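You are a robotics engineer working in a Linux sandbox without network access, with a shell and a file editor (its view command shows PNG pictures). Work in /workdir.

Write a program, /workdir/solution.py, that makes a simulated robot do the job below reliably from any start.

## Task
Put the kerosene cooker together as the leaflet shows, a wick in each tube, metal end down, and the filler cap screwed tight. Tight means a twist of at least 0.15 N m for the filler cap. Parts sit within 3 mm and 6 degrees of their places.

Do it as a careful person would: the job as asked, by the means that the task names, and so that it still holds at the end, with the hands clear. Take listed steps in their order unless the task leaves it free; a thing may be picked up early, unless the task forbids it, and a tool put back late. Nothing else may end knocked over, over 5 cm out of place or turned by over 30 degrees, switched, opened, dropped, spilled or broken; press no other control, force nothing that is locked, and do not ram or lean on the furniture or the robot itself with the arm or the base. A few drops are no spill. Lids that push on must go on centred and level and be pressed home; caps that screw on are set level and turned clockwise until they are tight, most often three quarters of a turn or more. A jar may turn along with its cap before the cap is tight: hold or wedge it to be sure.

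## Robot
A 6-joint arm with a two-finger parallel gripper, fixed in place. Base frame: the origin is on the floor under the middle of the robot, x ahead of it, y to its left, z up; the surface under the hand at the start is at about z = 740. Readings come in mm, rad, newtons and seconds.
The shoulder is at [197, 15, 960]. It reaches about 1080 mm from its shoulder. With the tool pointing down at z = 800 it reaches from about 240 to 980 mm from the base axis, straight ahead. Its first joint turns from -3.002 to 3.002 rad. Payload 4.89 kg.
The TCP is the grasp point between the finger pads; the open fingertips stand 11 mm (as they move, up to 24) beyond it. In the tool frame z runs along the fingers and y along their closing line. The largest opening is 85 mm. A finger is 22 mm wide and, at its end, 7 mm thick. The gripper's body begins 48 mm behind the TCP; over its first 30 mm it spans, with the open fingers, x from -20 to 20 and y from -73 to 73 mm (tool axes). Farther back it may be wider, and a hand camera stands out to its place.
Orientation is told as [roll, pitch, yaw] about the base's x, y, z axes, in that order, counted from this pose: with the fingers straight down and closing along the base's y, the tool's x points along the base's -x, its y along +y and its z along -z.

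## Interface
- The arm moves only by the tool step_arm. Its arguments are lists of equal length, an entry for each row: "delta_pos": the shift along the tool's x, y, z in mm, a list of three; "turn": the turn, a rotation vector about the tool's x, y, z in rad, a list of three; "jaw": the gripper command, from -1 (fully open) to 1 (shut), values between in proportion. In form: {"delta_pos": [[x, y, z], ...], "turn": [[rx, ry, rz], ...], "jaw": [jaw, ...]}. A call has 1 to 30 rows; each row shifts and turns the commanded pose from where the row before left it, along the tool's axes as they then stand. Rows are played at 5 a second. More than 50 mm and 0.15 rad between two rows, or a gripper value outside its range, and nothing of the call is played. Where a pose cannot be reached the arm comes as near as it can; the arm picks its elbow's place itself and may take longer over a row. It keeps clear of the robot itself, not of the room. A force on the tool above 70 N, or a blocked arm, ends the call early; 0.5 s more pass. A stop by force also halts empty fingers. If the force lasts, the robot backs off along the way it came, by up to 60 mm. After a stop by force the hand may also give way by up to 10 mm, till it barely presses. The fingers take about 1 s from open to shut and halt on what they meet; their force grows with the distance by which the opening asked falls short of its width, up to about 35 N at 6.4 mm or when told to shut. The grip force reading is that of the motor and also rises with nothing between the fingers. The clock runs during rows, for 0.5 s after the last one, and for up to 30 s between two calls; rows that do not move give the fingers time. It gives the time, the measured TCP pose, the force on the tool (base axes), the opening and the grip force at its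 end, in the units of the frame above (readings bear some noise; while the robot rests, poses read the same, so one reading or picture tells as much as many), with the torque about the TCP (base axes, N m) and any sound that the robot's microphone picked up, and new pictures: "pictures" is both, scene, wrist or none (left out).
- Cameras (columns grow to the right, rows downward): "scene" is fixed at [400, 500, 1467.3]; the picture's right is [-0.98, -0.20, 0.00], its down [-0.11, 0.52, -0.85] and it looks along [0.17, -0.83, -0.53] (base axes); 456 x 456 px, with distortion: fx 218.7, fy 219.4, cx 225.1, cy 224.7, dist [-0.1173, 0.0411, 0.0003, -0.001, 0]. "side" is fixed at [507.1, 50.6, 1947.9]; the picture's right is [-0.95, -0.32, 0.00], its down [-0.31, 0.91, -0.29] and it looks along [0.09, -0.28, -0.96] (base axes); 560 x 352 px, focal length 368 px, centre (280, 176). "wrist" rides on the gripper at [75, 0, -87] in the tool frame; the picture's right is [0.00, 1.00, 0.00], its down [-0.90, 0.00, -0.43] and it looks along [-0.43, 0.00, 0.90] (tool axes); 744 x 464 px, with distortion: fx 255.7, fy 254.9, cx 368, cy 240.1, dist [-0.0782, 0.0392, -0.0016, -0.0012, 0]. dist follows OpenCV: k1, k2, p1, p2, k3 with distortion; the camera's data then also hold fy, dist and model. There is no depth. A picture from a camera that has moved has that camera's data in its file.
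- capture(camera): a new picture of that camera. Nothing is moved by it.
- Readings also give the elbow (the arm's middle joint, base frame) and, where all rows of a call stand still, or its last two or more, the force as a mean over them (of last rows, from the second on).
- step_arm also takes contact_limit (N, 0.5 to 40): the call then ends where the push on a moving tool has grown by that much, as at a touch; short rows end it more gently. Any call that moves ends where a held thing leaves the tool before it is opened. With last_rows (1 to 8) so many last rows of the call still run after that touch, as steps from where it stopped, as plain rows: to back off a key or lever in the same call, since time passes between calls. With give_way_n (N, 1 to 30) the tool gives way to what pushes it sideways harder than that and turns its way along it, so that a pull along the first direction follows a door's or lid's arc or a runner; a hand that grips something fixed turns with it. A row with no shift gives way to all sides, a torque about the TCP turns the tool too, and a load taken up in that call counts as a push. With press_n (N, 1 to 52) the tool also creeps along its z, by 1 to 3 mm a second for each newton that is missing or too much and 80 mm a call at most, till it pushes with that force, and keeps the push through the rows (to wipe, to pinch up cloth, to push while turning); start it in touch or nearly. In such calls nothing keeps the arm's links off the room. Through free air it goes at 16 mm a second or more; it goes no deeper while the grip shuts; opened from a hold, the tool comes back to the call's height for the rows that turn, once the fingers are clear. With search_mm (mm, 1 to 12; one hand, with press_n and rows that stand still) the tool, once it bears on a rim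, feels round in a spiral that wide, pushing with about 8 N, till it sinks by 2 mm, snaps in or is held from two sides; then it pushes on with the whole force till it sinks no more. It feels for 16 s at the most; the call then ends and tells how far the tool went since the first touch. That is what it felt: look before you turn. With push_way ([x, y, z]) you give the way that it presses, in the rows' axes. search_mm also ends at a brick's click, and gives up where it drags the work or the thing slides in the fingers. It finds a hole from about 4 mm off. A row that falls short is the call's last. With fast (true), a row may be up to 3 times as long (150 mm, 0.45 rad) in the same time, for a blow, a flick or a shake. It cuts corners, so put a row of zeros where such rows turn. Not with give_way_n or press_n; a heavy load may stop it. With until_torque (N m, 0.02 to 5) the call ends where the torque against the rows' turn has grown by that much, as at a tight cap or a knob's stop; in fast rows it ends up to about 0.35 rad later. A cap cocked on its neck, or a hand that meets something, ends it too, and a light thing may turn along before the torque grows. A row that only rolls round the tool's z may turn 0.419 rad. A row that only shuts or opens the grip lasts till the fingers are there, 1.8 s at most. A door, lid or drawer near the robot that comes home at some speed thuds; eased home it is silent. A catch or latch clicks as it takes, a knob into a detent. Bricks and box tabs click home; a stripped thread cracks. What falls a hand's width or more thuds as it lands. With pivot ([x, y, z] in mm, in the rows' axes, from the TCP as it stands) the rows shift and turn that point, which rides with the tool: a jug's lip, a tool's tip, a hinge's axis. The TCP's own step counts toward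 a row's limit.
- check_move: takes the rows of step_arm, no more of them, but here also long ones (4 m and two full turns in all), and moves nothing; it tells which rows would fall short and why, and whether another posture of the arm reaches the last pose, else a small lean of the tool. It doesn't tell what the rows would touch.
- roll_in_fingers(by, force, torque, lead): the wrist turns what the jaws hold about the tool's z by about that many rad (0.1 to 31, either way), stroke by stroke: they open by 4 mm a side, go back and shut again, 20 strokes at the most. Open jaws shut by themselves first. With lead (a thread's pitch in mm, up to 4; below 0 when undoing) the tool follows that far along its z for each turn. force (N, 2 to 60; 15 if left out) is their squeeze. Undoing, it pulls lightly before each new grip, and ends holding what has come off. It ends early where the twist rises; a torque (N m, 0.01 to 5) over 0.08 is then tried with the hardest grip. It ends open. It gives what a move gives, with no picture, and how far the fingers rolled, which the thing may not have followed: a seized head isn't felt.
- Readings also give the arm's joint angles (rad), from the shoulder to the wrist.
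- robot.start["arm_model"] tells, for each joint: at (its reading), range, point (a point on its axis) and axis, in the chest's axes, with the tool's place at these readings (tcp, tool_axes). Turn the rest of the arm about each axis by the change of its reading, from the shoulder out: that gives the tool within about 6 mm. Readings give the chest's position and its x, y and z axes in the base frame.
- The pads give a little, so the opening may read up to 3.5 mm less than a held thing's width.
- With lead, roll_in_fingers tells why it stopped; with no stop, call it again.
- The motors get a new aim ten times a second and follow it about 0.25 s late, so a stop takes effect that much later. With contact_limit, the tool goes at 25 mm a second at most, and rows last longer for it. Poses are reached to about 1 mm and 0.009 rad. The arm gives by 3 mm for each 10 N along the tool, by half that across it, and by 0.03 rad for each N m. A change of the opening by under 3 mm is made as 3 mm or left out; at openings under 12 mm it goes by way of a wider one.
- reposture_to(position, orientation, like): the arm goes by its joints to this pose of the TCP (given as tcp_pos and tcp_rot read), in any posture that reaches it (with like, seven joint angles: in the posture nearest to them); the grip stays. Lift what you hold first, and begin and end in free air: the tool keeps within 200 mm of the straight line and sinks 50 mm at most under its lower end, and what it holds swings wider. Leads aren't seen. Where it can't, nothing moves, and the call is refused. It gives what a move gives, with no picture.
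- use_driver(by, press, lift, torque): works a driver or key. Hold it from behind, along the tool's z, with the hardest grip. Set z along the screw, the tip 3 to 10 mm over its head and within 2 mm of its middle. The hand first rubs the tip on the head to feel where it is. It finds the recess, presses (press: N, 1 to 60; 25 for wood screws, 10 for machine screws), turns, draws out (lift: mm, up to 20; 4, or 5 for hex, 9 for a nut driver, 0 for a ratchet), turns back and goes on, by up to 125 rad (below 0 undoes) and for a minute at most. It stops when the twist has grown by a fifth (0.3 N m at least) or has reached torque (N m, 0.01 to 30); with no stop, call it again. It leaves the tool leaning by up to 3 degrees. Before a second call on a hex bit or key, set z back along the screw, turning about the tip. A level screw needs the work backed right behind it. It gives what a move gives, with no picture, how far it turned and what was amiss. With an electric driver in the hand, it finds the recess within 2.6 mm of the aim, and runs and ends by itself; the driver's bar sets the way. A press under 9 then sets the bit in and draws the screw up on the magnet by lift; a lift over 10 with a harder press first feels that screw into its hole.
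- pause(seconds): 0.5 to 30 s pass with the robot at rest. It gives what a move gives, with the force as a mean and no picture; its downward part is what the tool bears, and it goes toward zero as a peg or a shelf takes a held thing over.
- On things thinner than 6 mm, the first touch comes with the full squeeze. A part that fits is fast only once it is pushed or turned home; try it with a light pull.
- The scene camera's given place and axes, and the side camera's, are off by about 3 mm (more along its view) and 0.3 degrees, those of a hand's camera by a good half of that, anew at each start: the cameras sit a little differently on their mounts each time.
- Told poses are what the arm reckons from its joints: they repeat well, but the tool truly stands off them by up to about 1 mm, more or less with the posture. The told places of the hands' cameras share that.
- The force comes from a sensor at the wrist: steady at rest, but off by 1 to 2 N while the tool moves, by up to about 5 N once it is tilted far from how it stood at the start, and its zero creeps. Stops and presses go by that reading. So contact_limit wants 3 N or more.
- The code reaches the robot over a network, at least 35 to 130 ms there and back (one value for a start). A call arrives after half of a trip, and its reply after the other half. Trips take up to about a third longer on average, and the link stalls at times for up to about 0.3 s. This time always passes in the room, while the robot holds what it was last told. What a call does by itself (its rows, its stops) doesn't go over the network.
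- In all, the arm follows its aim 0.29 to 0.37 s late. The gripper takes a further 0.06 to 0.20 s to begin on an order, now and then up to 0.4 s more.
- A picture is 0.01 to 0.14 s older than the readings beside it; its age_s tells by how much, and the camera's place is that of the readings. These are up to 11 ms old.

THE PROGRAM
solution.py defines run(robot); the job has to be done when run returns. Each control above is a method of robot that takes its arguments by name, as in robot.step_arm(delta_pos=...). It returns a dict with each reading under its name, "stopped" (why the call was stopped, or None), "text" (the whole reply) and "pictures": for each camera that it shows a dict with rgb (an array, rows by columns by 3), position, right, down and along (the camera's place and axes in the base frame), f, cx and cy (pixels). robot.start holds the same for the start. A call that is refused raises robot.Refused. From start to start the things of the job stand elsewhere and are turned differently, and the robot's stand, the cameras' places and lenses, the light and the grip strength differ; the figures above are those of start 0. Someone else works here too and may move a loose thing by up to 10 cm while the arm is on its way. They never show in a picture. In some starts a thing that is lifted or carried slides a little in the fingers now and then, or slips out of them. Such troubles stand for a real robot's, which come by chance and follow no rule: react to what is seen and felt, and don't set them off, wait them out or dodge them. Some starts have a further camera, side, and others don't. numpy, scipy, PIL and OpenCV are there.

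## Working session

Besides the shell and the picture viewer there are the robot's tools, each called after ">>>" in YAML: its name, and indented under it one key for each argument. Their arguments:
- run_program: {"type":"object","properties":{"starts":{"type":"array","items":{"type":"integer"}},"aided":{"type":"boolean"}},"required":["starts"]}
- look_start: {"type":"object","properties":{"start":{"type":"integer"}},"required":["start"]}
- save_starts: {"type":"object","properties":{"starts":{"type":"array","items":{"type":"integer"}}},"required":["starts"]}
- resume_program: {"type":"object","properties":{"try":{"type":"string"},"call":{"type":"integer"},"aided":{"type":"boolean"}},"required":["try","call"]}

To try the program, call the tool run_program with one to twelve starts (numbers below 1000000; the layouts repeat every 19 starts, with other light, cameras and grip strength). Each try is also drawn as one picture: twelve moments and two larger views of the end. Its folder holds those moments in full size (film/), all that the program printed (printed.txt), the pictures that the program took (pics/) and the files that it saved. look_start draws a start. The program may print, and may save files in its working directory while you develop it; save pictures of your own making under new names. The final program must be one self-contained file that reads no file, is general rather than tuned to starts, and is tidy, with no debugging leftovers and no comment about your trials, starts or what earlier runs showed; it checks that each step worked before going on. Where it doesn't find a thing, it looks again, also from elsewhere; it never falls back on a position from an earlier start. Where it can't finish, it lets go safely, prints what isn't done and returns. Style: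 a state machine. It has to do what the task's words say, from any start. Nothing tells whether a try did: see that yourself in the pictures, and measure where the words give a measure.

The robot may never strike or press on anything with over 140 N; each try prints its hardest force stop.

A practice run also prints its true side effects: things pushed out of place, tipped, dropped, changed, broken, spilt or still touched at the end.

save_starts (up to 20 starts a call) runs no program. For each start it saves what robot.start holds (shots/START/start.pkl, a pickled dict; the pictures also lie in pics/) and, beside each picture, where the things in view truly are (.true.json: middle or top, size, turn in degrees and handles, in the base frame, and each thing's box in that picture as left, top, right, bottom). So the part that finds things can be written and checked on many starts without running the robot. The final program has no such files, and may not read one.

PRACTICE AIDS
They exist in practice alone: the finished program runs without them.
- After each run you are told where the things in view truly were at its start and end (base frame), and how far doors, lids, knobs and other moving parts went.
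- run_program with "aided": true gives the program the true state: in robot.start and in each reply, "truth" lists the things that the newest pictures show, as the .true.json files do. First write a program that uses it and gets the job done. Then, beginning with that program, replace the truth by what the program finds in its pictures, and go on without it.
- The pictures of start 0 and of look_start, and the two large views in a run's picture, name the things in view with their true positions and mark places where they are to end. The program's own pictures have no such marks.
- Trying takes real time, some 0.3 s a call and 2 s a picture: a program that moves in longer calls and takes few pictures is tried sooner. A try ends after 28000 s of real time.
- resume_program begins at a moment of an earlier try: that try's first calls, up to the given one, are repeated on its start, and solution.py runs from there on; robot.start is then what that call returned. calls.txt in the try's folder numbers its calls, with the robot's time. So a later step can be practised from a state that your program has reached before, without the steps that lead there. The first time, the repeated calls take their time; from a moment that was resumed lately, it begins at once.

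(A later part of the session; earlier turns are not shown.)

View /workdir/pics/side_a.png

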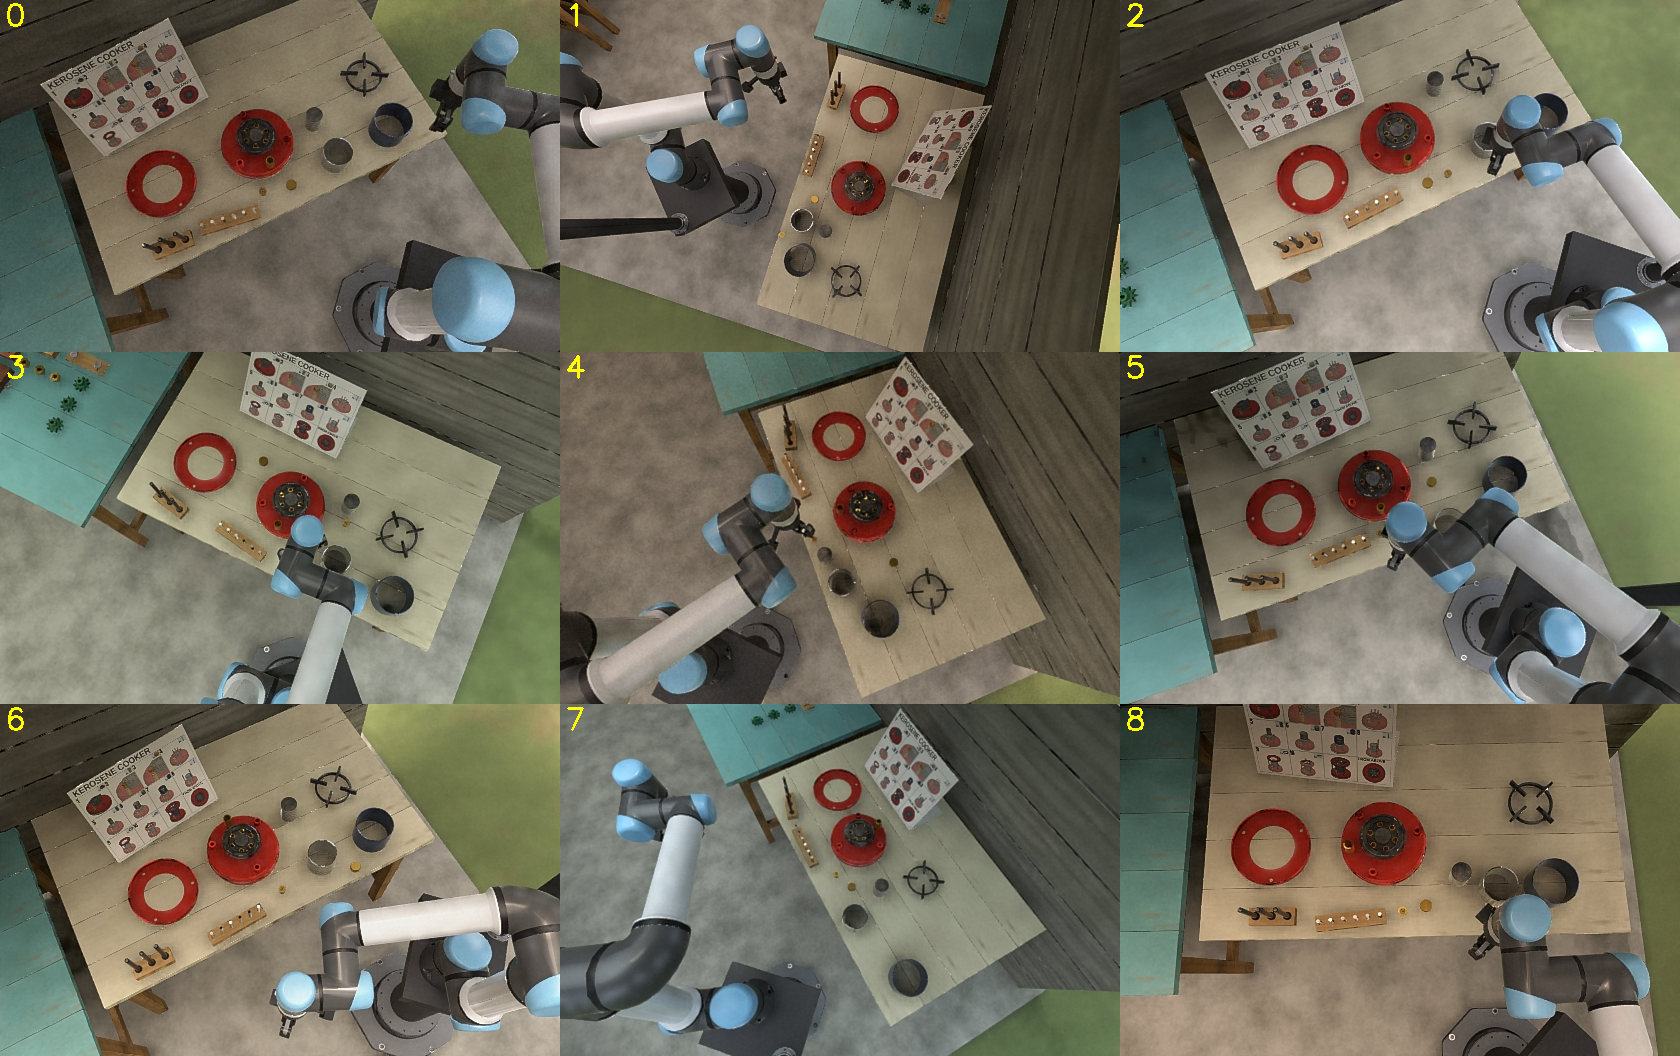

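View /workdir/pics/side_b.png

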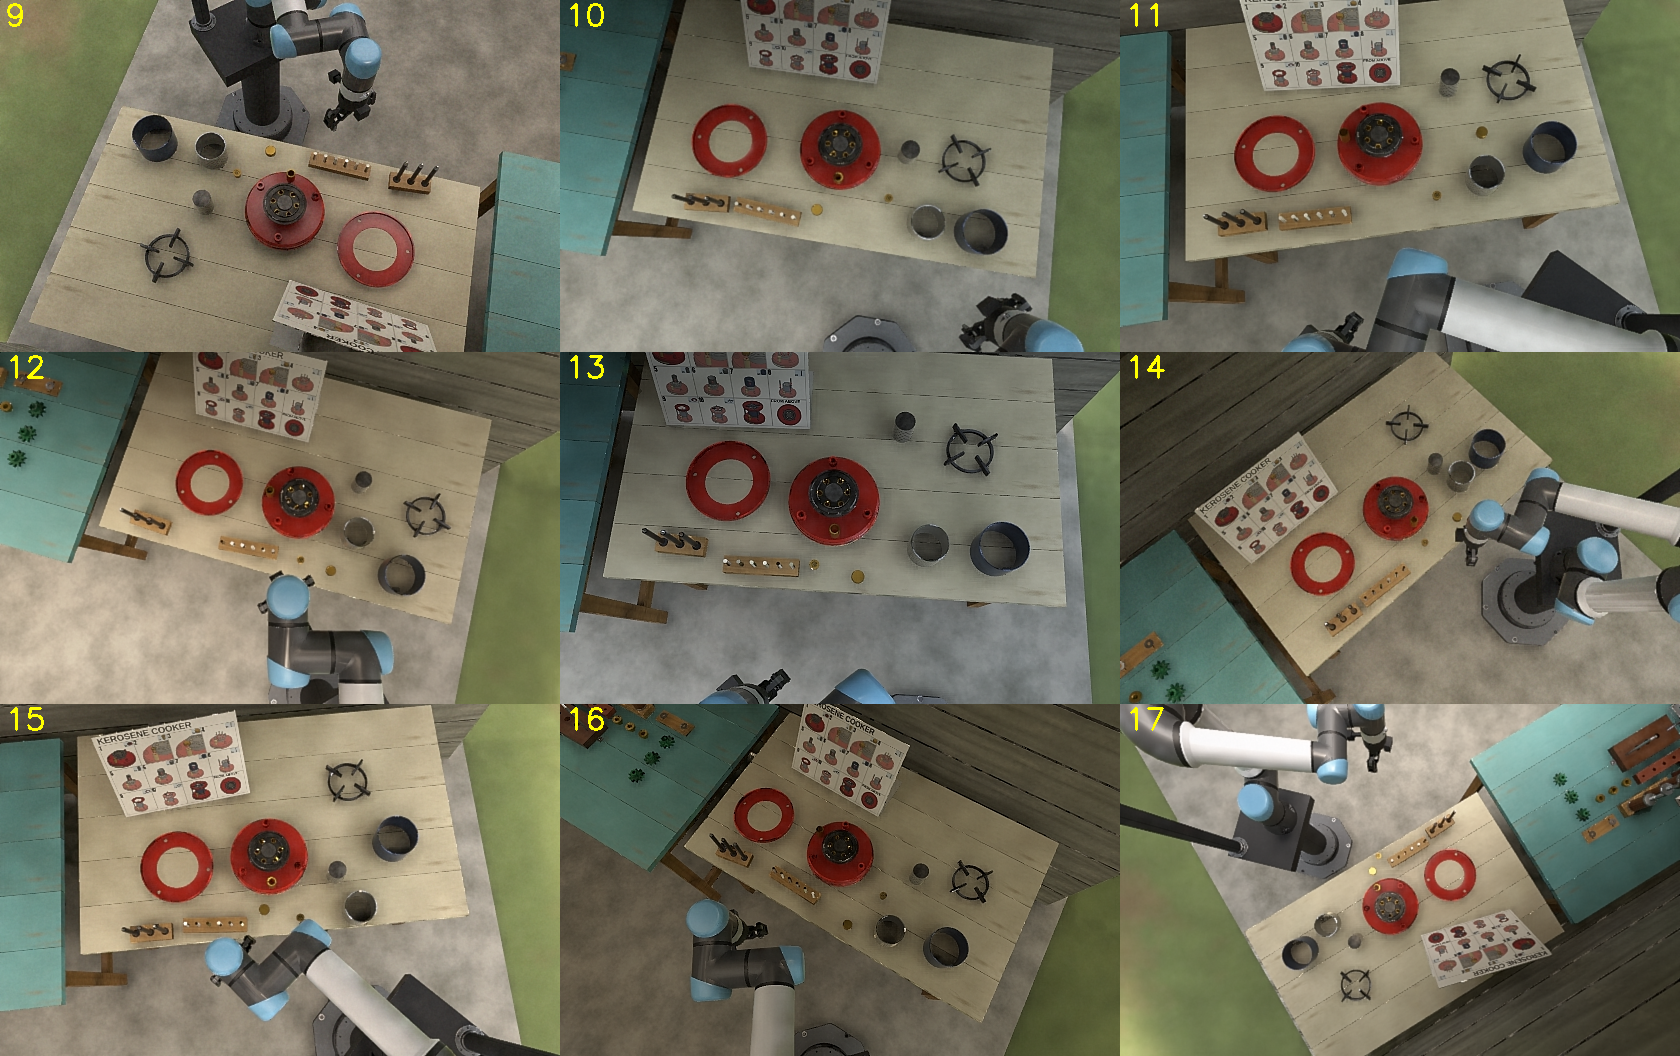

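```bash
cd /workdir; cat > lib0.py <<'E'
import numpy as np, cv2, pickle, json
from scipy.spatial.transform import Rotation as Rot
R0 = np.diag([-1.0, 1.0, -1.0])
def rot_of(rpy): return Rot.from_euler('xyz', rpy).as_matrix() @ R0
def down(yaw): return Rot.from_euler('z', yaw).as_matrix() @ R0
class Cam:
    def __init__(s, p):
        s.rgb = p.get('rgb'); s.pos = np.array(p['position'], float)
        s.R = np.array([p['right'], p['down'], p['along']], float)
        s.K = np.array([[p['f'], 0, p['cx']], [0, p.get('fy', p['f']), p['cy']], [0, 0, 1.0]])
        s.dist = np.array(p.get('dist', np.zeros(5)), float)
    def project(s, P):
        P = np.asarray(P, float); c = (P - s.pos) @ s.R.T
        x = c[..., 0] / c[..., 2]; y = c[..., 1] / c[..., 2]
        k1, k2, p1, p2, k3 = s.dist; r2 = x * x + y * y; g = 1 + r2 * (k1 + r2 * (k2 + r2 * k3))
        xd = x * g + 2 * p1 * x * y + p2 * (r2 + 2 * x * x); yd = y * g + p1 * (r2 + 2 * y * y) + 2 * p2 * x * y
        return np.stack([xd * s.K[0, 0] + s.K[0, 2], yd * s.K[1, 1] + s.K[1, 2]], -1)
    def ray(s, uv):
        uv = np.asarray(uv, float); n = cv2.undistortPointsIter(uv.reshape(-1, 1, 2), s.K, s.dist, None, None, (3, 50, 1e-9)).reshape(-1, 2)
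        d = np.c_[n, np.ones(len(n))] @ s.R
        return (d / np.linalg.norm(d, axis=1, keepdims=True)).reshape(uv.shape[:-1] + (3,))
    def on_plane(s, uv, z):
        d = s.ray(uv); return s.pos + d * ((z - s.pos[2]) / d[..., 2])[..., None]
def load(path):
    p = json.load(open(path + '.json')); p['rgb'] = cv2.imread(path + '.png')[:, :, ::-1].copy(); return Cam(p)
E
python3 - <<'E'
from lib0 import *
for s,px in ((0,[(106,156),(216,110),(41,58),(166,18)]),(9,[(273,316),(290,280),(428,322)]),(17,[(1432-1120,985-704),(1422-1120,938-704),(1513-1120,908-704),(1552-1120,952-704)])):
    c=load(f'shots/{s}/pics/000_side')
    print(c.on_plane(np.array(px),740).round(), c.on_plane(np.array(px),950).round())
c=load('shots/0/pics/000_scene')
print(c.on_plane(np.array([(88,243),(165,226)]),740).round())
a=load('shots/0/pics/000_side')
def tri(cs,uvs):
    A=np.zeros((3,3));b=np.zeros(3)
    for c,uv in zip(cs,uvs):
        d=c.ray(np.array(uv,float));M=np.eye(3)-np.outer(d,d);A+=M;b+=M@c.pos
    return np.linalg.solve(A,b)
print(tri([a,c],[(41,58),(73,195)]),tri([a,c],[(166,18),(150,182)]))
E
```

```text
[[1222. -171.  740.]
 [ 924. -459.  740.]
 [1634. -449.  740.]
 [1258. -769.  740.]] [[1098. -133.  950.]
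 [ 852. -370.  950.]
 [1438. -362.  950.]
 [1128. -626.  950.]]
[[ 921. -473.  740.]
 [ 857. -376.  740.]
 [1167.  -93.  740.]] [[ 942. -482.  950.]
 [ 887. -399.  950.]
 [1153. -156.  950.]]
[[ 884. -565.  740.]
 [ 791. -373.  740.]
 [1161. -143.  740.]
 [1375. -294.  740.]] [[ 843. -502.  950.]
 [ 766. -343.  950.]
 [1072. -152.  950.]
 [1250. -277.  950.]]
[[1372. -290.  740.]
 [1006. -554.  740.]]
[1379.97873534 -328.48590659 1021.77129117] [1079.94429394 -582.36630609 1017.01206189]
```

```bash
cd /workdir; cat > lib1.py <<'E'
class Arm:
    def __init__(s, robot):
        s.robot = robot; s.jaw = -1.0; s.take(robot.start)
    def take(s, r):
        s.r = r; s.p = np.array(r['tcp_pos'], float); s.R = rot_of(r['tcp_rot']); return r
    def rows(s, p, R, step=45.0, ang=0.14):
        rv = Rot.from_matrix(s.R.T @ R).as_rotvec(); d = np.asarray(p, float) - s.p
        n = max(1, int(np.ceil(max(np.linalg.norm(d) / step, np.linalg.norm(rv) / ang))))
        out = []; Rc = s.R
        for i in range(n):
            out.append((Rc.T @ d / n, rv / n)); Rc = Rc @ Rot.from_rotvec(rv / n).as_matrix()
        return out
    def play(s, rows, **kw):
        for i in range(0, len(rows), 30):
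            c = rows[i:i + 30]
            r = s.robot.step_arm(delta_pos=[list(map(float, a)) for a, b in c], turn=[list(map(float, b)) for a, b in c], jaw=[s.jaw] * len(c), **kw)
            s.take(r)
            if r['stopped']: print('stopped', r['stopped']); break
        return r
    def move(s, p, R=None, step=45.0, **kw):
        R = s.R if R is None else R
        r = s.play(s.rows(p, R, step), **kw)
        print('move', np.round(p, 1), 'err', np.round(s.p - p, 2), np.round(Rot.from_matrix(s.R @ R.T).as_rotvec(), 4), r['ft_force'], r['time_s'])
        return r
    def snap(s):
        return Cam(s.robot.capture(camera='wrist')['pictures']['wrist'])
CAM_T = np.array([75.0, 0, -87.0])
def look_pose(cam_pos, target, tilt_up=0.0):
    al = np.asarray(target, float) - cam_pos; al /= np.linalg.norm(al)
    right = np.cross(al, [0, 0, 1.0]); right /= np.linalg.norm(right); dn = np.cross(al, right)
    C = np.stack([right, dn, al], 1); Ct = np.array([[0, 1, 0], [-0.9029, 0, -0.43], [-0.43, 0, 0.9029]]).T
    R = C @ Ct.T; u, _, v = np.linalg.svd(R); R = u @ v
    return cam_pos - R @ CAM_T, R
E
cat > ex1.py <<'E'
def run(robot):
    a = Arm(robot)
    print(robot.start.keys())
    print(json.dumps(robot.start.get('truth'), default=str)[:3000])
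    a.move([600, -300, 1100], down(0))
    def view(p, yaw):
        a.move(p, down(yaw)); a.snap()
    view([735, -372, 1000], 0)
    view([765, -372, 900], 0)
    print(a.r['text'])
    a.move([765, -372, 1050])
    view([997, -140, 950], 0)
    view([997, -140, 850], 0)
    a.move([997, -140, 1000])
    view([900, 40, 1000], 0)
    view([760, -120, 900], 0)
    view([640, -245, 850], 0)
    view([640, -245, 800], 0)
    a.move([640, -245, 950])
    view([520, -460, 900], 0)
    view([400, -600, 920], 0)
    view([480, -762, 860], 0)
    a.move([480, -762, 1050])
    a.move([700, -300, 1150])
E
cat lib0.py lib1.py ex1.py > solution.py
```

```text
(no output)
```

>>> run_program:
  starts: [0]
  aided: true

```text
start 0: the program ran to its end; ended at 34 s after 28 calls; force stops 1, the hardest at 70 N; side effects: none; picture: runs/003_start0/film.png
truly, at the start (base frame, mm): stove tank middle [735.0, -372.0, 791.0], turned -133.0 degrees; inner burner sleeve middle [578.0, -515.0, 782.0], turned -128.0 degrees; outer burner sleeve middle [466.0, -413.0, 780.0], turned -131.0 degrees; heat shield middle [322.0, -577.0, 785.0], turned -172.0 degrees; stove leg middle [908.0, 68.0, 828.0], turned -140.0 degrees; stove leg middle [874.0, 39.0, 828.0], turned -140.0 degrees; stove leg middle [840.0, 10.0, 828.0], turned -140.0 degrees; top ring middle [997.0, -140.0, 749.0], turned -58.0 degrees; pot grate middle [457.0, -762.0, 754.0], turned 16.0 degrees; fuel strainer middle [661.0, -218.0, 754.0], turned 153.0 degrees; filler cap middle [579.0, -275.0, 748.0], turned -91.0 degrees
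truly, at the end (base frame, mm): stove tank middle [735.0, -373.0, 791.0], turned -133.0 degrees; stove wick middle [800.0, -47.0, 777.0], turned -144.0 degrees; stove wick middle [772.0, -67.0, 777.0], turned -144.0 degrees; stove wick middle [745.0, -87.0, 777.0], turned -144.0 degrees; stove wick middle [717.0, -107.0, 777.0], turned -144.0 degrees; stove wick middle [690.0, -127.0, 777.0], turned -144.0 degrees; stove wick middle [662.0, -146.0, 777.0], turned -144.0 degrees; inner burner sleeve middle [578.0, -515.0, 782.0], turned -128.0 degrees; outer burner sleeve middle [466.0, -413.0, 780.0], turned -131.0 degrees; heat shield middle [322.0, -577.0, 785.0], turned -172.0 degrees; stove leg middle [908.0, 68.0, 828.0], turned -140.0 degrees; stove leg middle [874.0, 39.0, 828.0], turned -140.0 degrees; stove leg middle [840.0, 10.0, 828.0], turned -140.0 degrees; top ring middle [997.0, -140.0, 749.0], turned -58.0 degrees; pot grate middle [457.0, -762.0, 754.0], turned 16.0 degrees; fuel strainer middle [661.0, -218.0, 754.0], turned 153.0 degrees
 758.0]}, {"name": "pot grate", "centre": [457.0, -762.0, 754.0], "size": [176.0, 176.0, 29.0], "yaw": 16.0, "tilt": 0, "foot_top_z": [740.0, 769.0]}, {"name": "fuel strainer", "centre": [661.0, -218.0, 754.0], "size": [26.0, 26.0, 29.0], "yaw": 153.0, "tilt": 0, "foot_top_z": [740.0, 769.0]}, {"name": "filler cap", "centre": [579.0, -275.0, 748.0], "size": [35.0, 35.0, 17.0], "yaw": -91.0, "tilt": 0, "foot_top_z": [740.0, 757.0]}]
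move [ 600 -300 1100] err [ 0.3  0.2 -0.2] [0.    0.002 0.   ] [0.2, 0.0, 0.3] 2.9
move [ 735 -372 1000] err [ 0.9  0.1 -0.2] [ 0.002  0.003 -0.   ] [-0.4, 0.1, -0.2] 4.6
move [ 765 -372  900] err [ 0.2 -0.5  0.9] [-0.005 -0.005 -0.   ] [-0.4, -0.1, 0.9] 6.0
time_s: 6.0
tcp_pos: [765.2, -372.5, 900.9]
tcp_rot: [-0.005, -0.005, 0.0]
ft_force: [-0.4, -0.1, 0.9]
torque: [0.0, -0.05, 0.0]
grip_width: 85.1
grasp_force: 0.1
joint angles: [-0.654, 0.812, 0.0, 1.045, 1.864, 1.571, -0.654]
elbow: [309.1, -182.1, 1253.2]
joints allow a turn about the tool's z of: [3.665, -2.269]
chest position: [-0.3, 0.1, 960.0]
chest axes: [[1.0, 0.0, 0.0], [0.0, 1.0, 0.0], [0.0, 0.0, 1.0]]
move [ 765 -372 1050] err [-1.1 -0.6 -0.2] [-0.    -0.002  0.   ] [-0.1, 0.0, -0.3] 7.7
move [ 997 -140  950] err [-81.2 -78.5  33.2] [ 0.002 -0.002  0.   ] [-0.1, -0.4, 0.1] 9.6
move [ 997 -140  850] err [-68.2 -64.4 108.6] [-0.002 -0.007 -0.   ] [0.4, -0.1, -0.3] 10.6
move [ 997 -140 1000] err [-66.3 -61.5 -40. ] [ 0.    -0.005  0.   ] [0.0, -0.3, -0.2] 11.7
move [ 900   40 1000] err [ 0.1  0.5 -0.4] [-0.002 -0.002 -0.002] [0.1, 0.6, -0.1] 13.6
move [ 760 -120  900] err [ 0.6 -1.3 -0.4] [ 0.002 -0.005  0.   ] [0.3, -0.3, 0.2] 15.6
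move [ 640 -245  850] err [0.5 1.3 1. ] [-0.002  0.005  0.   ] [0.0, 0.2, 0.2] 18.1
stopped stopped in row 2: the force on the tool passed its limit at 70 N (the readings are from after the stop); the commanded pose is now the measured one
move [ 640 -245  800] err [-0.4  0.1 10.5] [-0.001  0.007 -0.001] [-0.3, 0.1, -0.3] 19.5
move [ 640 -245  950] err [ 0.6 -1.9  0.1] [0.003 0.002 0.001] [0.0, 0.0, 0.4] 22.0
move [ 520 -460  900] err [-0.1 -0.2 -0.1] [0.    0.004 0.   ] [-0.1, -0.2, 0.0] 23.9
move [ 400 -600  920] err [-0.2  0.  -0.4] [ 0.003 -0.005  0.   ] [0.0, 0.2, 0.0] 25.9
move [ 480 -762  860] err [ 0.2  1.  -0.1] [-0.002  0.002  0.   ] [-0.4, 0.4, 0.1] 27.7
move [ 480 -762 1050] err [ -0.5   0.4 -24.8] [-0.007 -0.004 -0.   ] [-0.1, 0.1, 0.1] 29.5
move [ 700 -300 1150] err [-0.7 -1.4  0.7] [0.006 0.002 0.   ] [-0.7, 0.1, 0.1] 33.6
```

```bash
cd /workdir; ls runs/003_start0 runs/003_start0/pics; cat runs/003_start0/calls.txt | cut -c1-200 | head -40
```

```text
runs/003_start0:
calls.txt
film
film.png
pics
printed.txt
solution.py

runs/003_start0/pics:
000_scene.json
000_scene.png
000_side.json
000_side.png
000_wrist.json
000_wrist.png
003_wrist.json
003_wrist.png
006_wrist.json
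006_wrist.png
009_wrist.json
009_wrist.png
011_wrist.json
011_wrist.png
015_wrist.json
015_wrist.png
017_wrist.json
017_wrist.png
020_wrist.json
020_wrist.png
022_wrist.json
022_wrist.png
026_wrist.json
026_wrist.png
028_wrist.json
028_wrist.png
030_wrist.json
030_wrist.png
1 2.9 s step_arm
2 4.6 s step_arm
3 4.7 s capture
4 6.0 s step_arm
5 6.1 s capture
6 7.7 s step_arm
7 9.6 s step_arm
8 9.7 s capture
9 10.6 s step_arm
10 10.7 s capture
11 11.7 s step_arm
12 13.6 s step_arm
13 13.7 s capture
14 15.6 s step_arm
15 15.7 s capture
16 18.1 s step_arm
17 18.2 s capture
18 19.5 s step_arm
19 19.6 s capture
20 22.0 s step_arm
21 23.9 s step_arm
22 24.0 s capture
23 25.9 s step_arm
24 26.0 s capture
25 27.7 s step_arm
26 27.8 s capture
27 29.5 s step_arm
28 33.6 s step_arm
```

View /workdir/runs/003_start0/film.png

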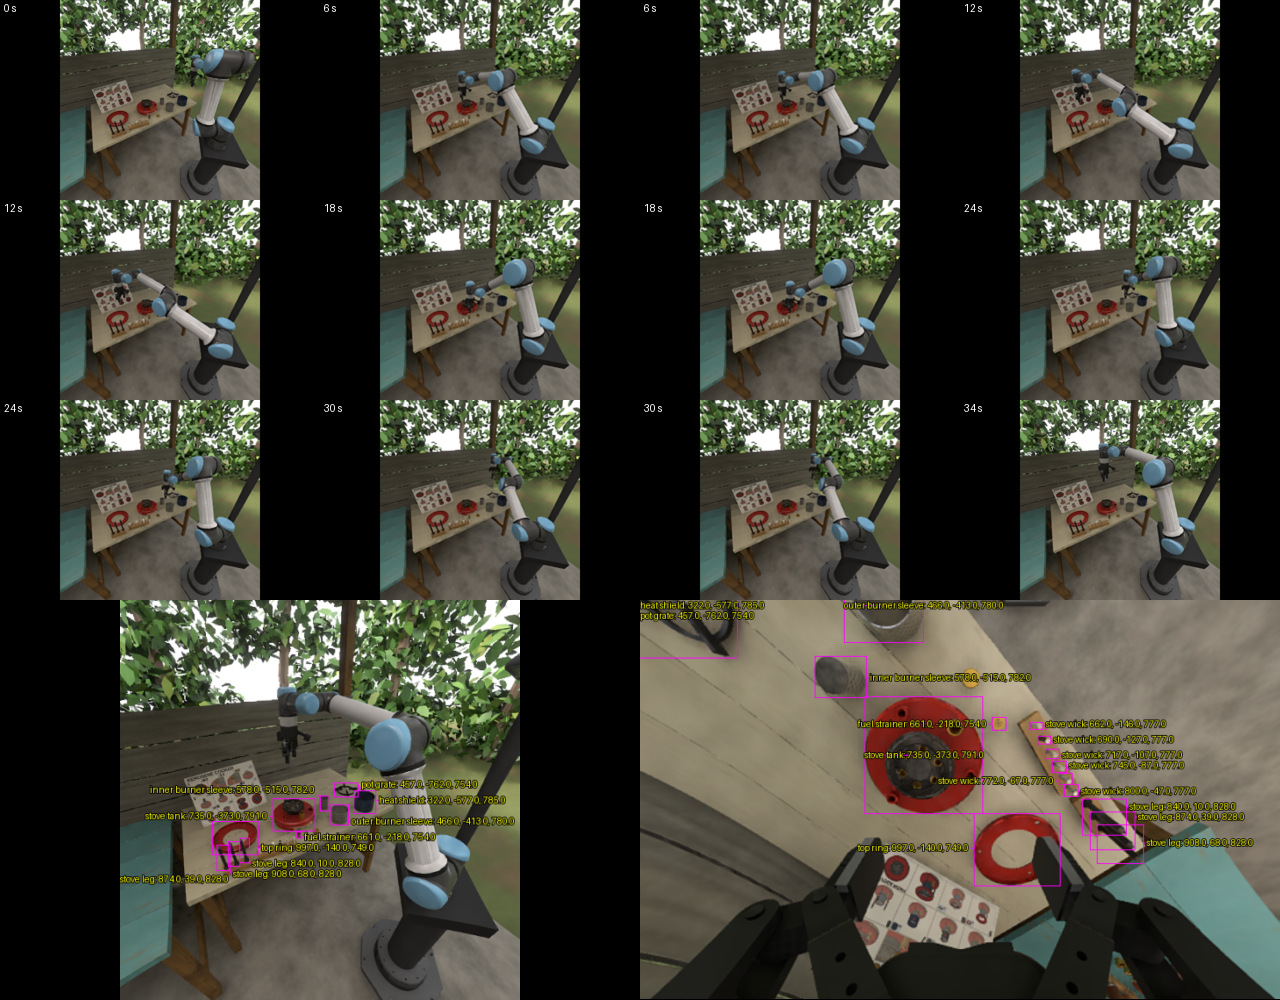

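```bash
cd /workdir; cat > mont.py <<'E'
import sys, cv2, numpy as np
out=sys.argv[1]; cols=int(sys.argv[2]); sc=float(sys.argv[3]); ims=[]
for f in sys.argv[4:]:
    im=cv2.imread(f); im=cv2.resize(im,None,fx=sc,fy=sc,interpolation=cv2.INTER_CUBIC if sc>1 else cv2.INTER_AREA)
    cv2.putText(im,'/'.join(f.split('/')[-3::2])[:-4],(5,16),0,0.5,(0,255,255),1); ims.append(im)
h=max(i.shape[0] for i in ims); w=max(i.shape[1] for i in ims)
ims=[cv2.copyMakeBorder(i,0,h-i.shape[0],0,w-i.shape[1],0) for i in ims]
while len(ims)%cols: ims.append(np.zeros_like(ims[0]))
cv2.imwrite(out,np.vstack([np.hstack(ims[i:i+cols]) for i in range(0,len(ims),cols)]))
E
P=runs/003_start0/pics; python3 mont.py pics/m1.png 2 1.2 $P/003_wrist.png $P/006_wrist.png $P/009_wrist.png $P/015_wrist.png $P/017_wrist.png $P/020_wrist.png;  python3 mont.py pics/m2.png 2 1.2 $P/022_wrist.png $P/026_wrist.png $P/028_wrist.png $P/030_wrist.png
```

```text
(no output)
```

View /workdir/pics/m1.png

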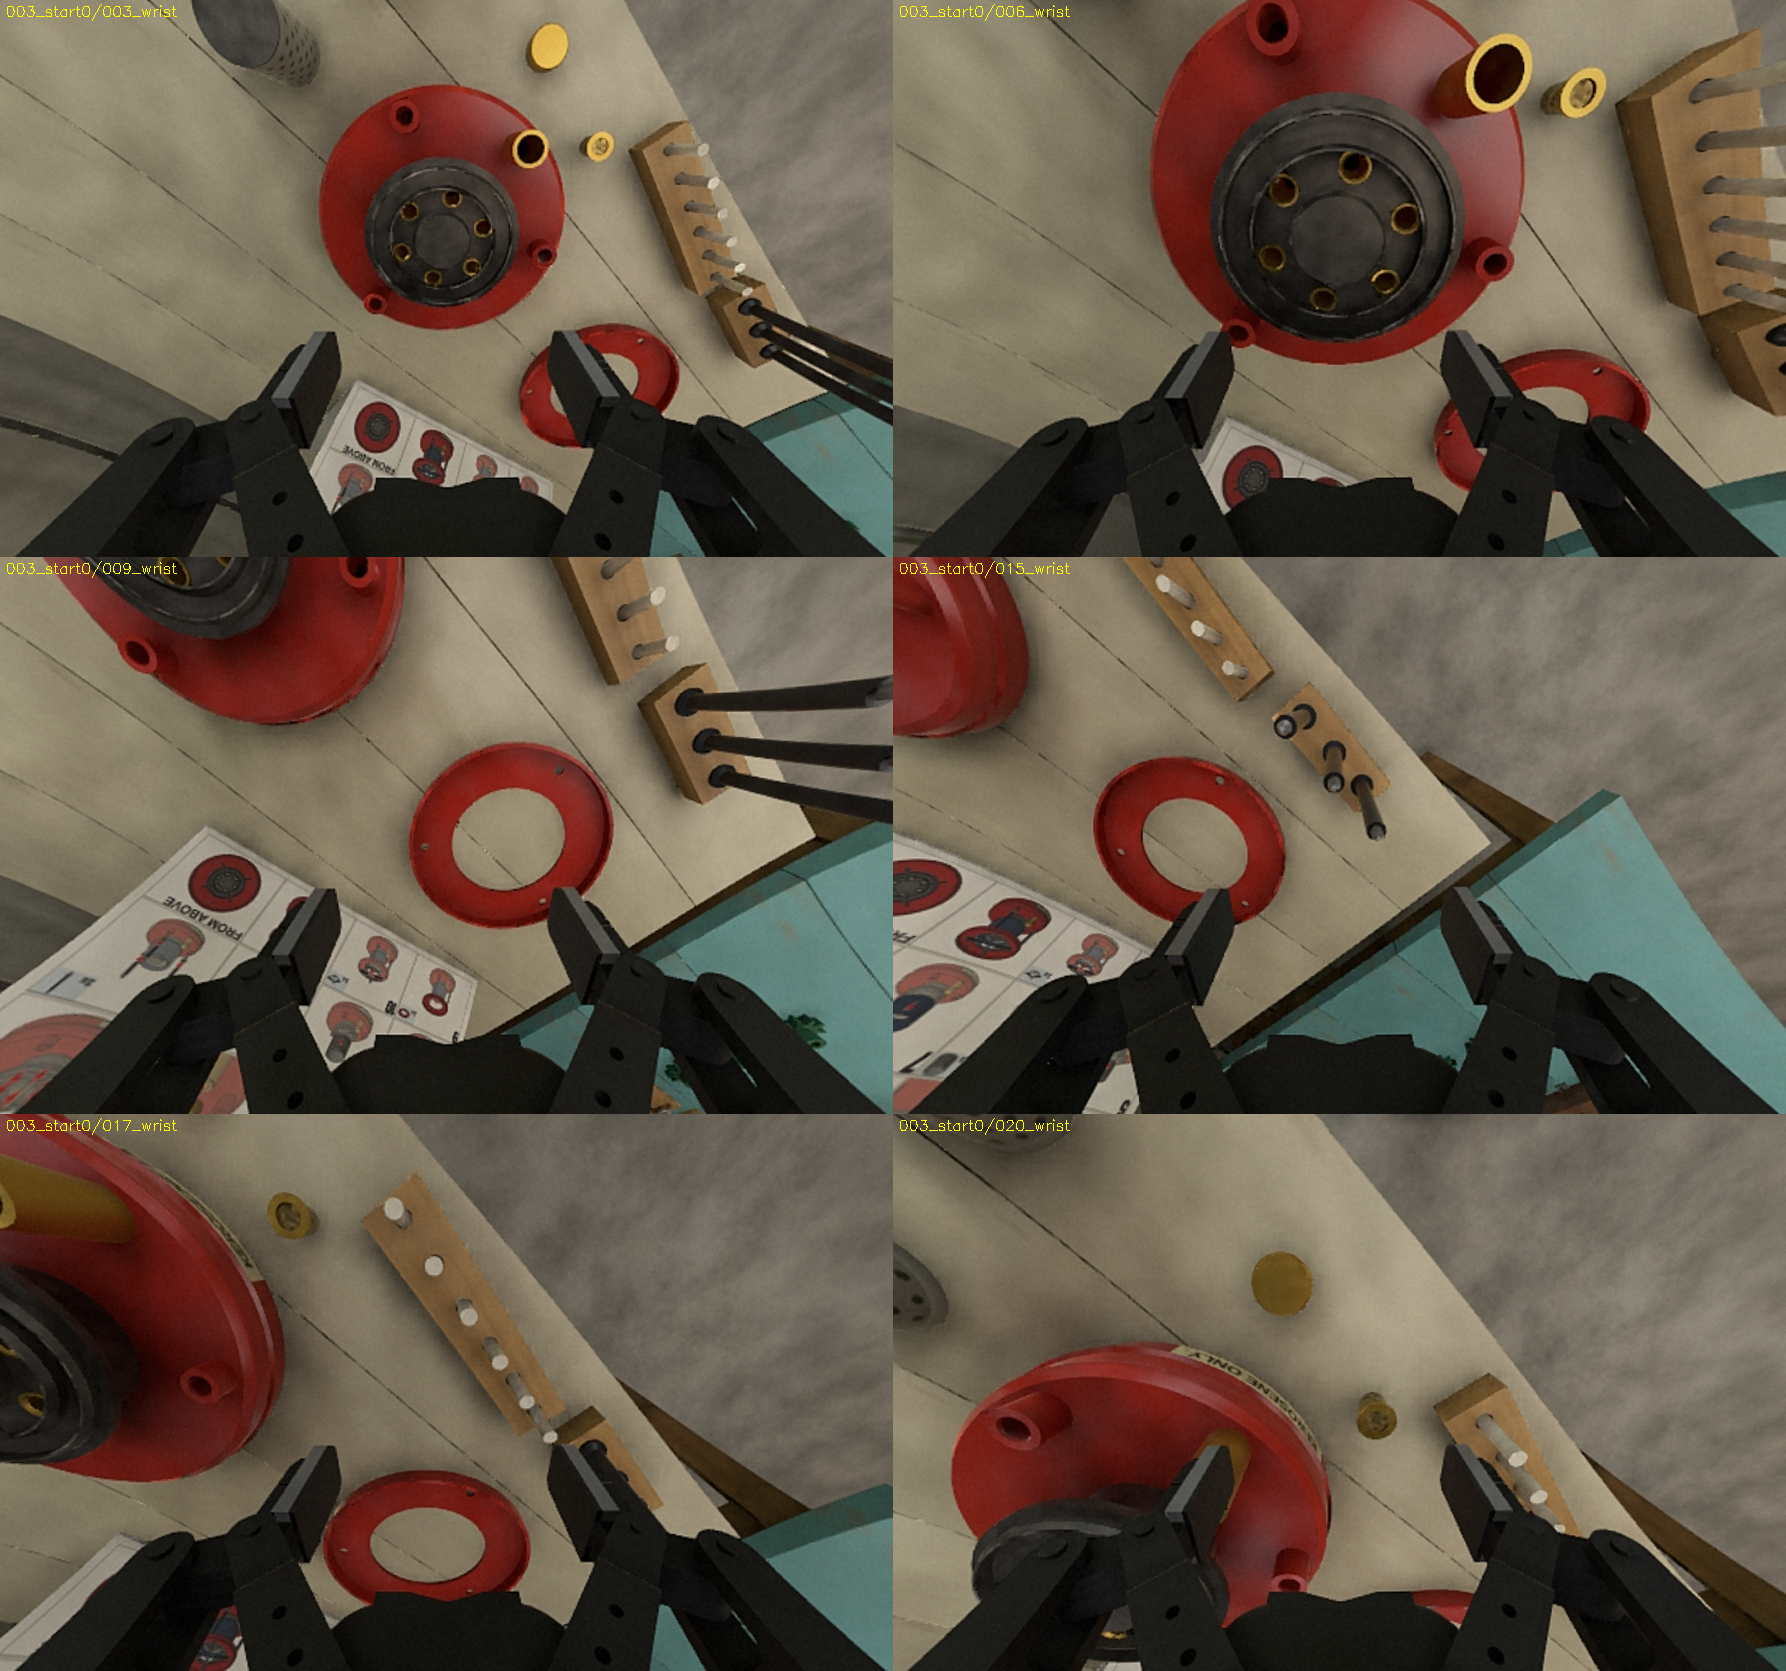

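View /workdir/pics/m2.png

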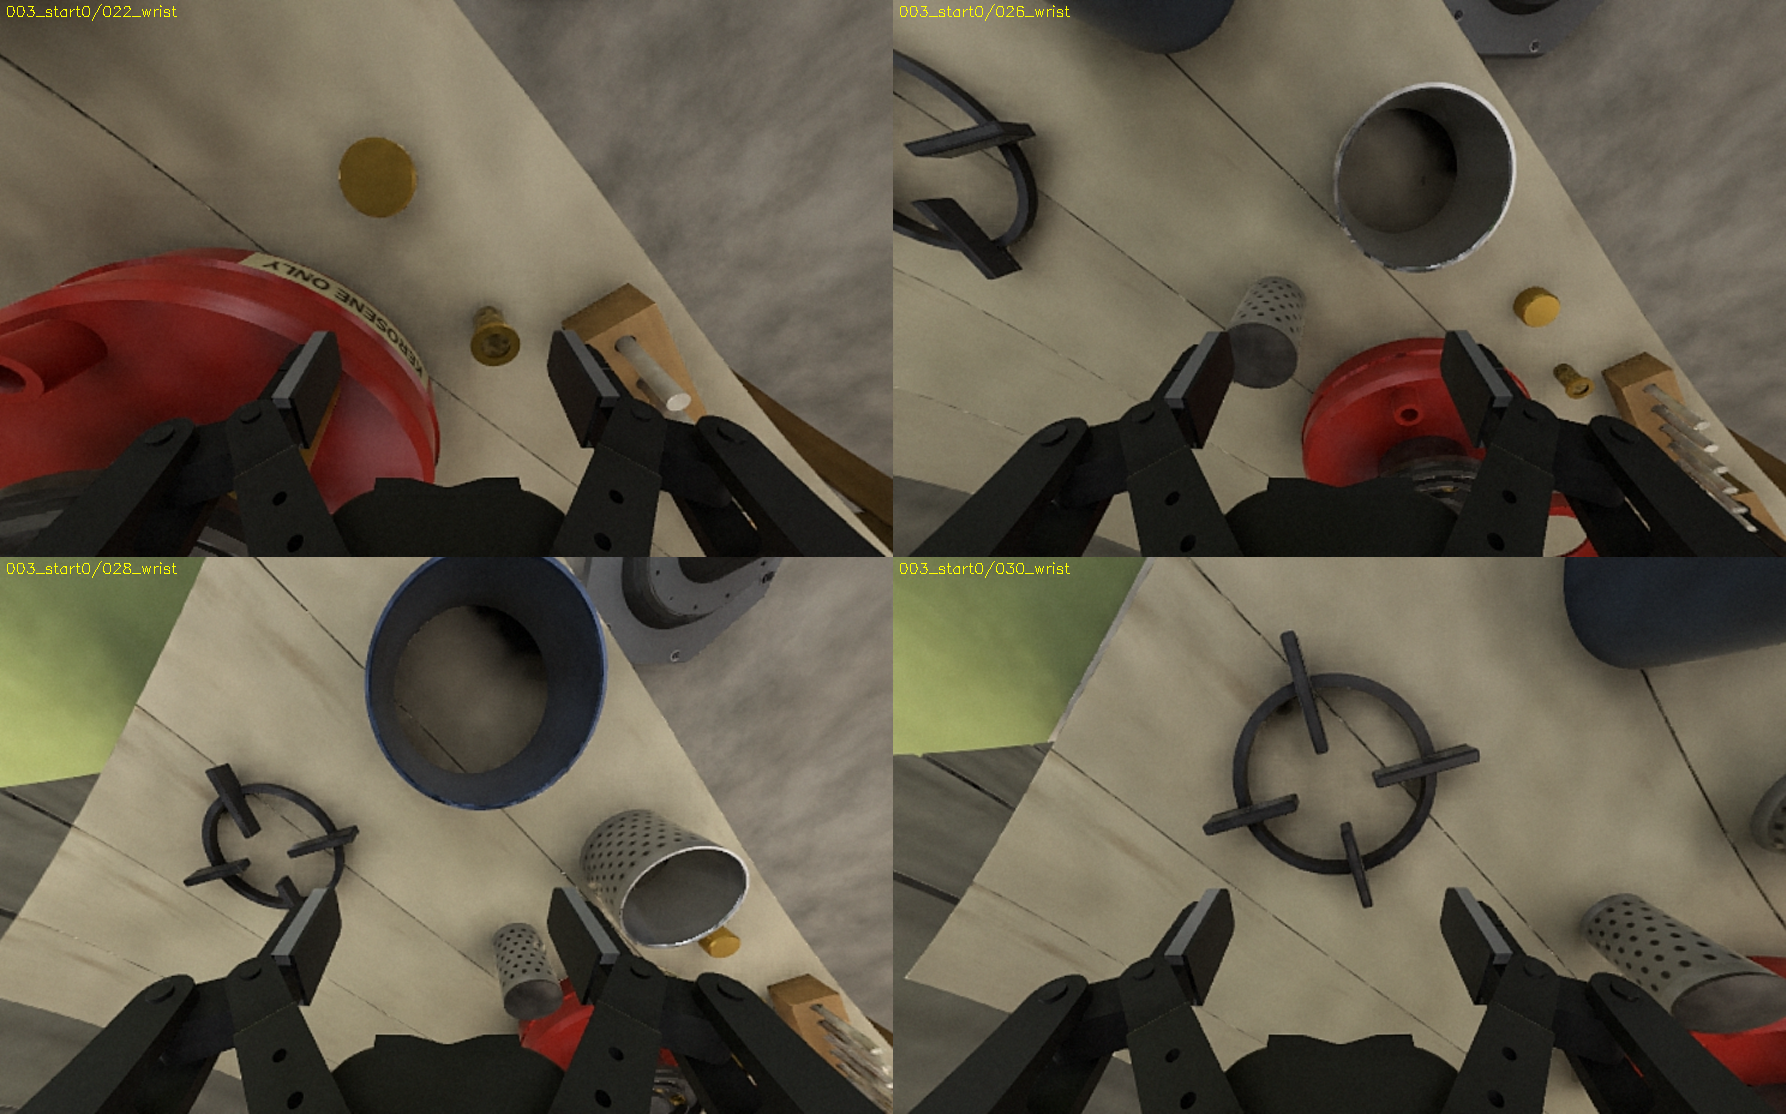

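```bash
cd /workdir; cat > ex1.py <<'E'
def run(robot):
    a = Arm(robot)
    a.move([600, -300, 1100], down(0))
    B0 = np.array([1222, -171, 740.]); B1 = np.array([924, -459, 740.]); T0 = np.array([1380, -328, 1020.]); T1 = np.array([1080, -582, 1017.])
    u = (B1 - B0 + T1 - T0); u /= np.linalg.norm(u); v = T0 + T1 - B0 - B1; v -= u * (u @ v); v /= np.linalg.norm(v)
    n = np.cross(u, v); print(n)
    if n[2] < 0: n = -n
    C = (B0 + B1 + T0 + T1) / 4
    def view(du, dv, dist, elev=0):
        t = C + u * du + v * dv
        al = -n
        right = -u; dn = np.cross(al, right)
        Cm = np.stack([right, dn, al], 1); Ct = np.array([[0, 1, 0], [-0.9029, 0, -0.43], [-0.43, 0, 0.9029]]).T
        R = Cm @ Ct.T; uu, _, vv = np.linalg.svd(R); R = uu @ vv
        p = t + n * dist - R @ CAM_T
        a.move(p, R, contact_limit=5) if dist < 200 else a.move(p, R)
        a.snap()
    view(0, 100, 350)
    view(0, 80, 250)
    view(100, 130, 200)
    view(100, 130, 170)
    view(100, 20, 170)
    view(-80, 20, 170)
    view(-80, 130, 170)
    view(0, 130, 170)
    view(0, 100, 350)
E
cat lib0.py lib1.py ex1.py > solution.py
```

```text
(no output)
```

>>> run_program:
  starts: [0]

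```text
start 0: the program ran to its end; ended at 14 s after 19 calls; force stops 0; side effects: none; picture: runs/004_start0/film.png
truly, at the start (base frame, mm): stove tank middle [735.0, -372.0, 791.0], turned -133.0 degrees; inner burner sleeve middle [578.0, -515.0, 782.0], turned -128.0 degrees; outer burner sleeve middle [466.0, -413.0, 780.0], turned -131.0 degrees; heat shield middle [322.0, -577.0, 785.0], turned -172.0 degrees; stove leg middle [908.0, 68.0, 828.0], turned -140.0 degrees; stove leg middle [874.0, 39.0, 828.0], turned -140.0 degrees; stove leg middle [840.0, 10.0, 828.0], turned -140.0 degrees; top ring middle [997.0, -140.0, 749.0], turned -58.0 degrees; pot grate middle [457.0, -762.0, 754.0], turned 16.0 degrees; fuel strainer middle [661.0, -218.0, 754.0], turned 153.0 degrees; filler cap middle [579.0, -275.0, 748.0], turned -91.0 degrees
truly, at the end (base frame, mm): stove tank middle [735.0, -372.0, 791.0], turned -133.0 degrees; inner burner sleeve middle [578.0, -515.0, 782.0], turned -128.0 degrees; outer burner sleeve middle [466.0, -413.0, 780.0], turned -131.0 degrees; heat shield middle [322.0, -577.0, 785.0], turned -172.0 degrees; stove leg middle [908.0, 68.0, 828.0], turned -140.0 degrees; stove leg middle [874.0, 39.0, 828.0], turned -140.0 degrees; stove leg middle [840.0, 10.0, 828.0], turned -140.0 degrees; top ring middle [997.0, -140.0, 749.0], turned -58.0 degrees; pot grate middle [457.0, -762.0, 754.0], turned 16.0 degrees; fuel strainer middle [661.0, -218.0, 754.0], turned 153.0 degrees; filler cap middle [579.0, -275.0, 748.0], turned -91.0 degrees; leaflet middle [1176.0, -389.0, 873.0], turned -128.0 degrees
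move [ 600 -300 1100] err [ 0.3  0.2 -0.2] [0.    0.002 0.   ] [0.2, 0.0, 0.3] 2.9
[-0.53857355  0.59089489  0.60065111]
move [1074.9 -301.9 1127.1] err [-149.25    1.21   -8.71] [0.0607 0.1388 0.2595] [-0.8, -0.5, -0.1] 5.4
move [1120.8 -352.1 1051.1] err [-193.38   50.66   66.35] [0.0556 0.1315 0.2504] [-0.2, -0.6, -0.1] 6.5
move [1093.7 -471.1 1060.6] err [-164.37  166.51   54.78] [0.053  0.1298 0.2499] [-0.5, -1.0, -0.4] 7.6
move [1109.8 -488.8 1042.6] err [-178.63  182.34   71.  ] [0.0546 0.1221 0.2423] [-0.6, -1.2, -0.2] 8.7
move [1065.7 -439.7  954.7] err [-130.2   127.86  152.14] [0.0474 0.1127 0.2332] [-0.3, -1.0, -0.6] 9.9
move [1199.1 -318.8  955.3] err [-261.27    7.48  148.27] [0.0461 0.1111 0.2331] [-0.7, -0.9, -0.6] 10.9
move [1243.2 -368.  1043.3] err [-303.8    56.46   60.13] [0.0449 0.1069 0.2339] [-0.5, -0.6, -0.2] 12.0
move [1183.9 -421.7 1043. ] err [-243.12  109.48   58.92] [0.0418 0.103  0.2298] [-0.6, -1.4, -0.2] 13.0
move [1074.9 -301.9 1127.1] err [-132.25   -9.69  -24.81] [0.0391 0.0962 0.2216] [-0.3, -0.8, -0.5] 14.0
```

```bash
cd /workdir; ls runs/004_start0/pics/*wrist.png; python3 - <<'E'
import cv2,glob
f=sorted(glob.glob('runs/004_start0/pics/*wrist.png'))[5]
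im=cv2.imread(f); im=cv2.rotate(im,cv2.ROTATE_180); cv2.imwrite('pics/m1.png',cv2.resize(im,None,fx=2,fy=2,interpolation=cv2.INTER_CUBIC))
E
```

```text
runs/004_start0/pics/000_wrist.png
runs/004_start0/pics/004_wrist.png
runs/004_start0/pics/006_wrist.png
runs/004_start0/pics/008_wrist.png
runs/004_start0/pics/010_wrist.png
runs/004_start0/pics/012_wrist.png
runs/004_start0/pics/015_wrist.png
runs/004_start0/pics/017_wrist.png
runs/004_start0/pics/019_wrist.png
runs/004_start0/pics/021_wrist.png
```

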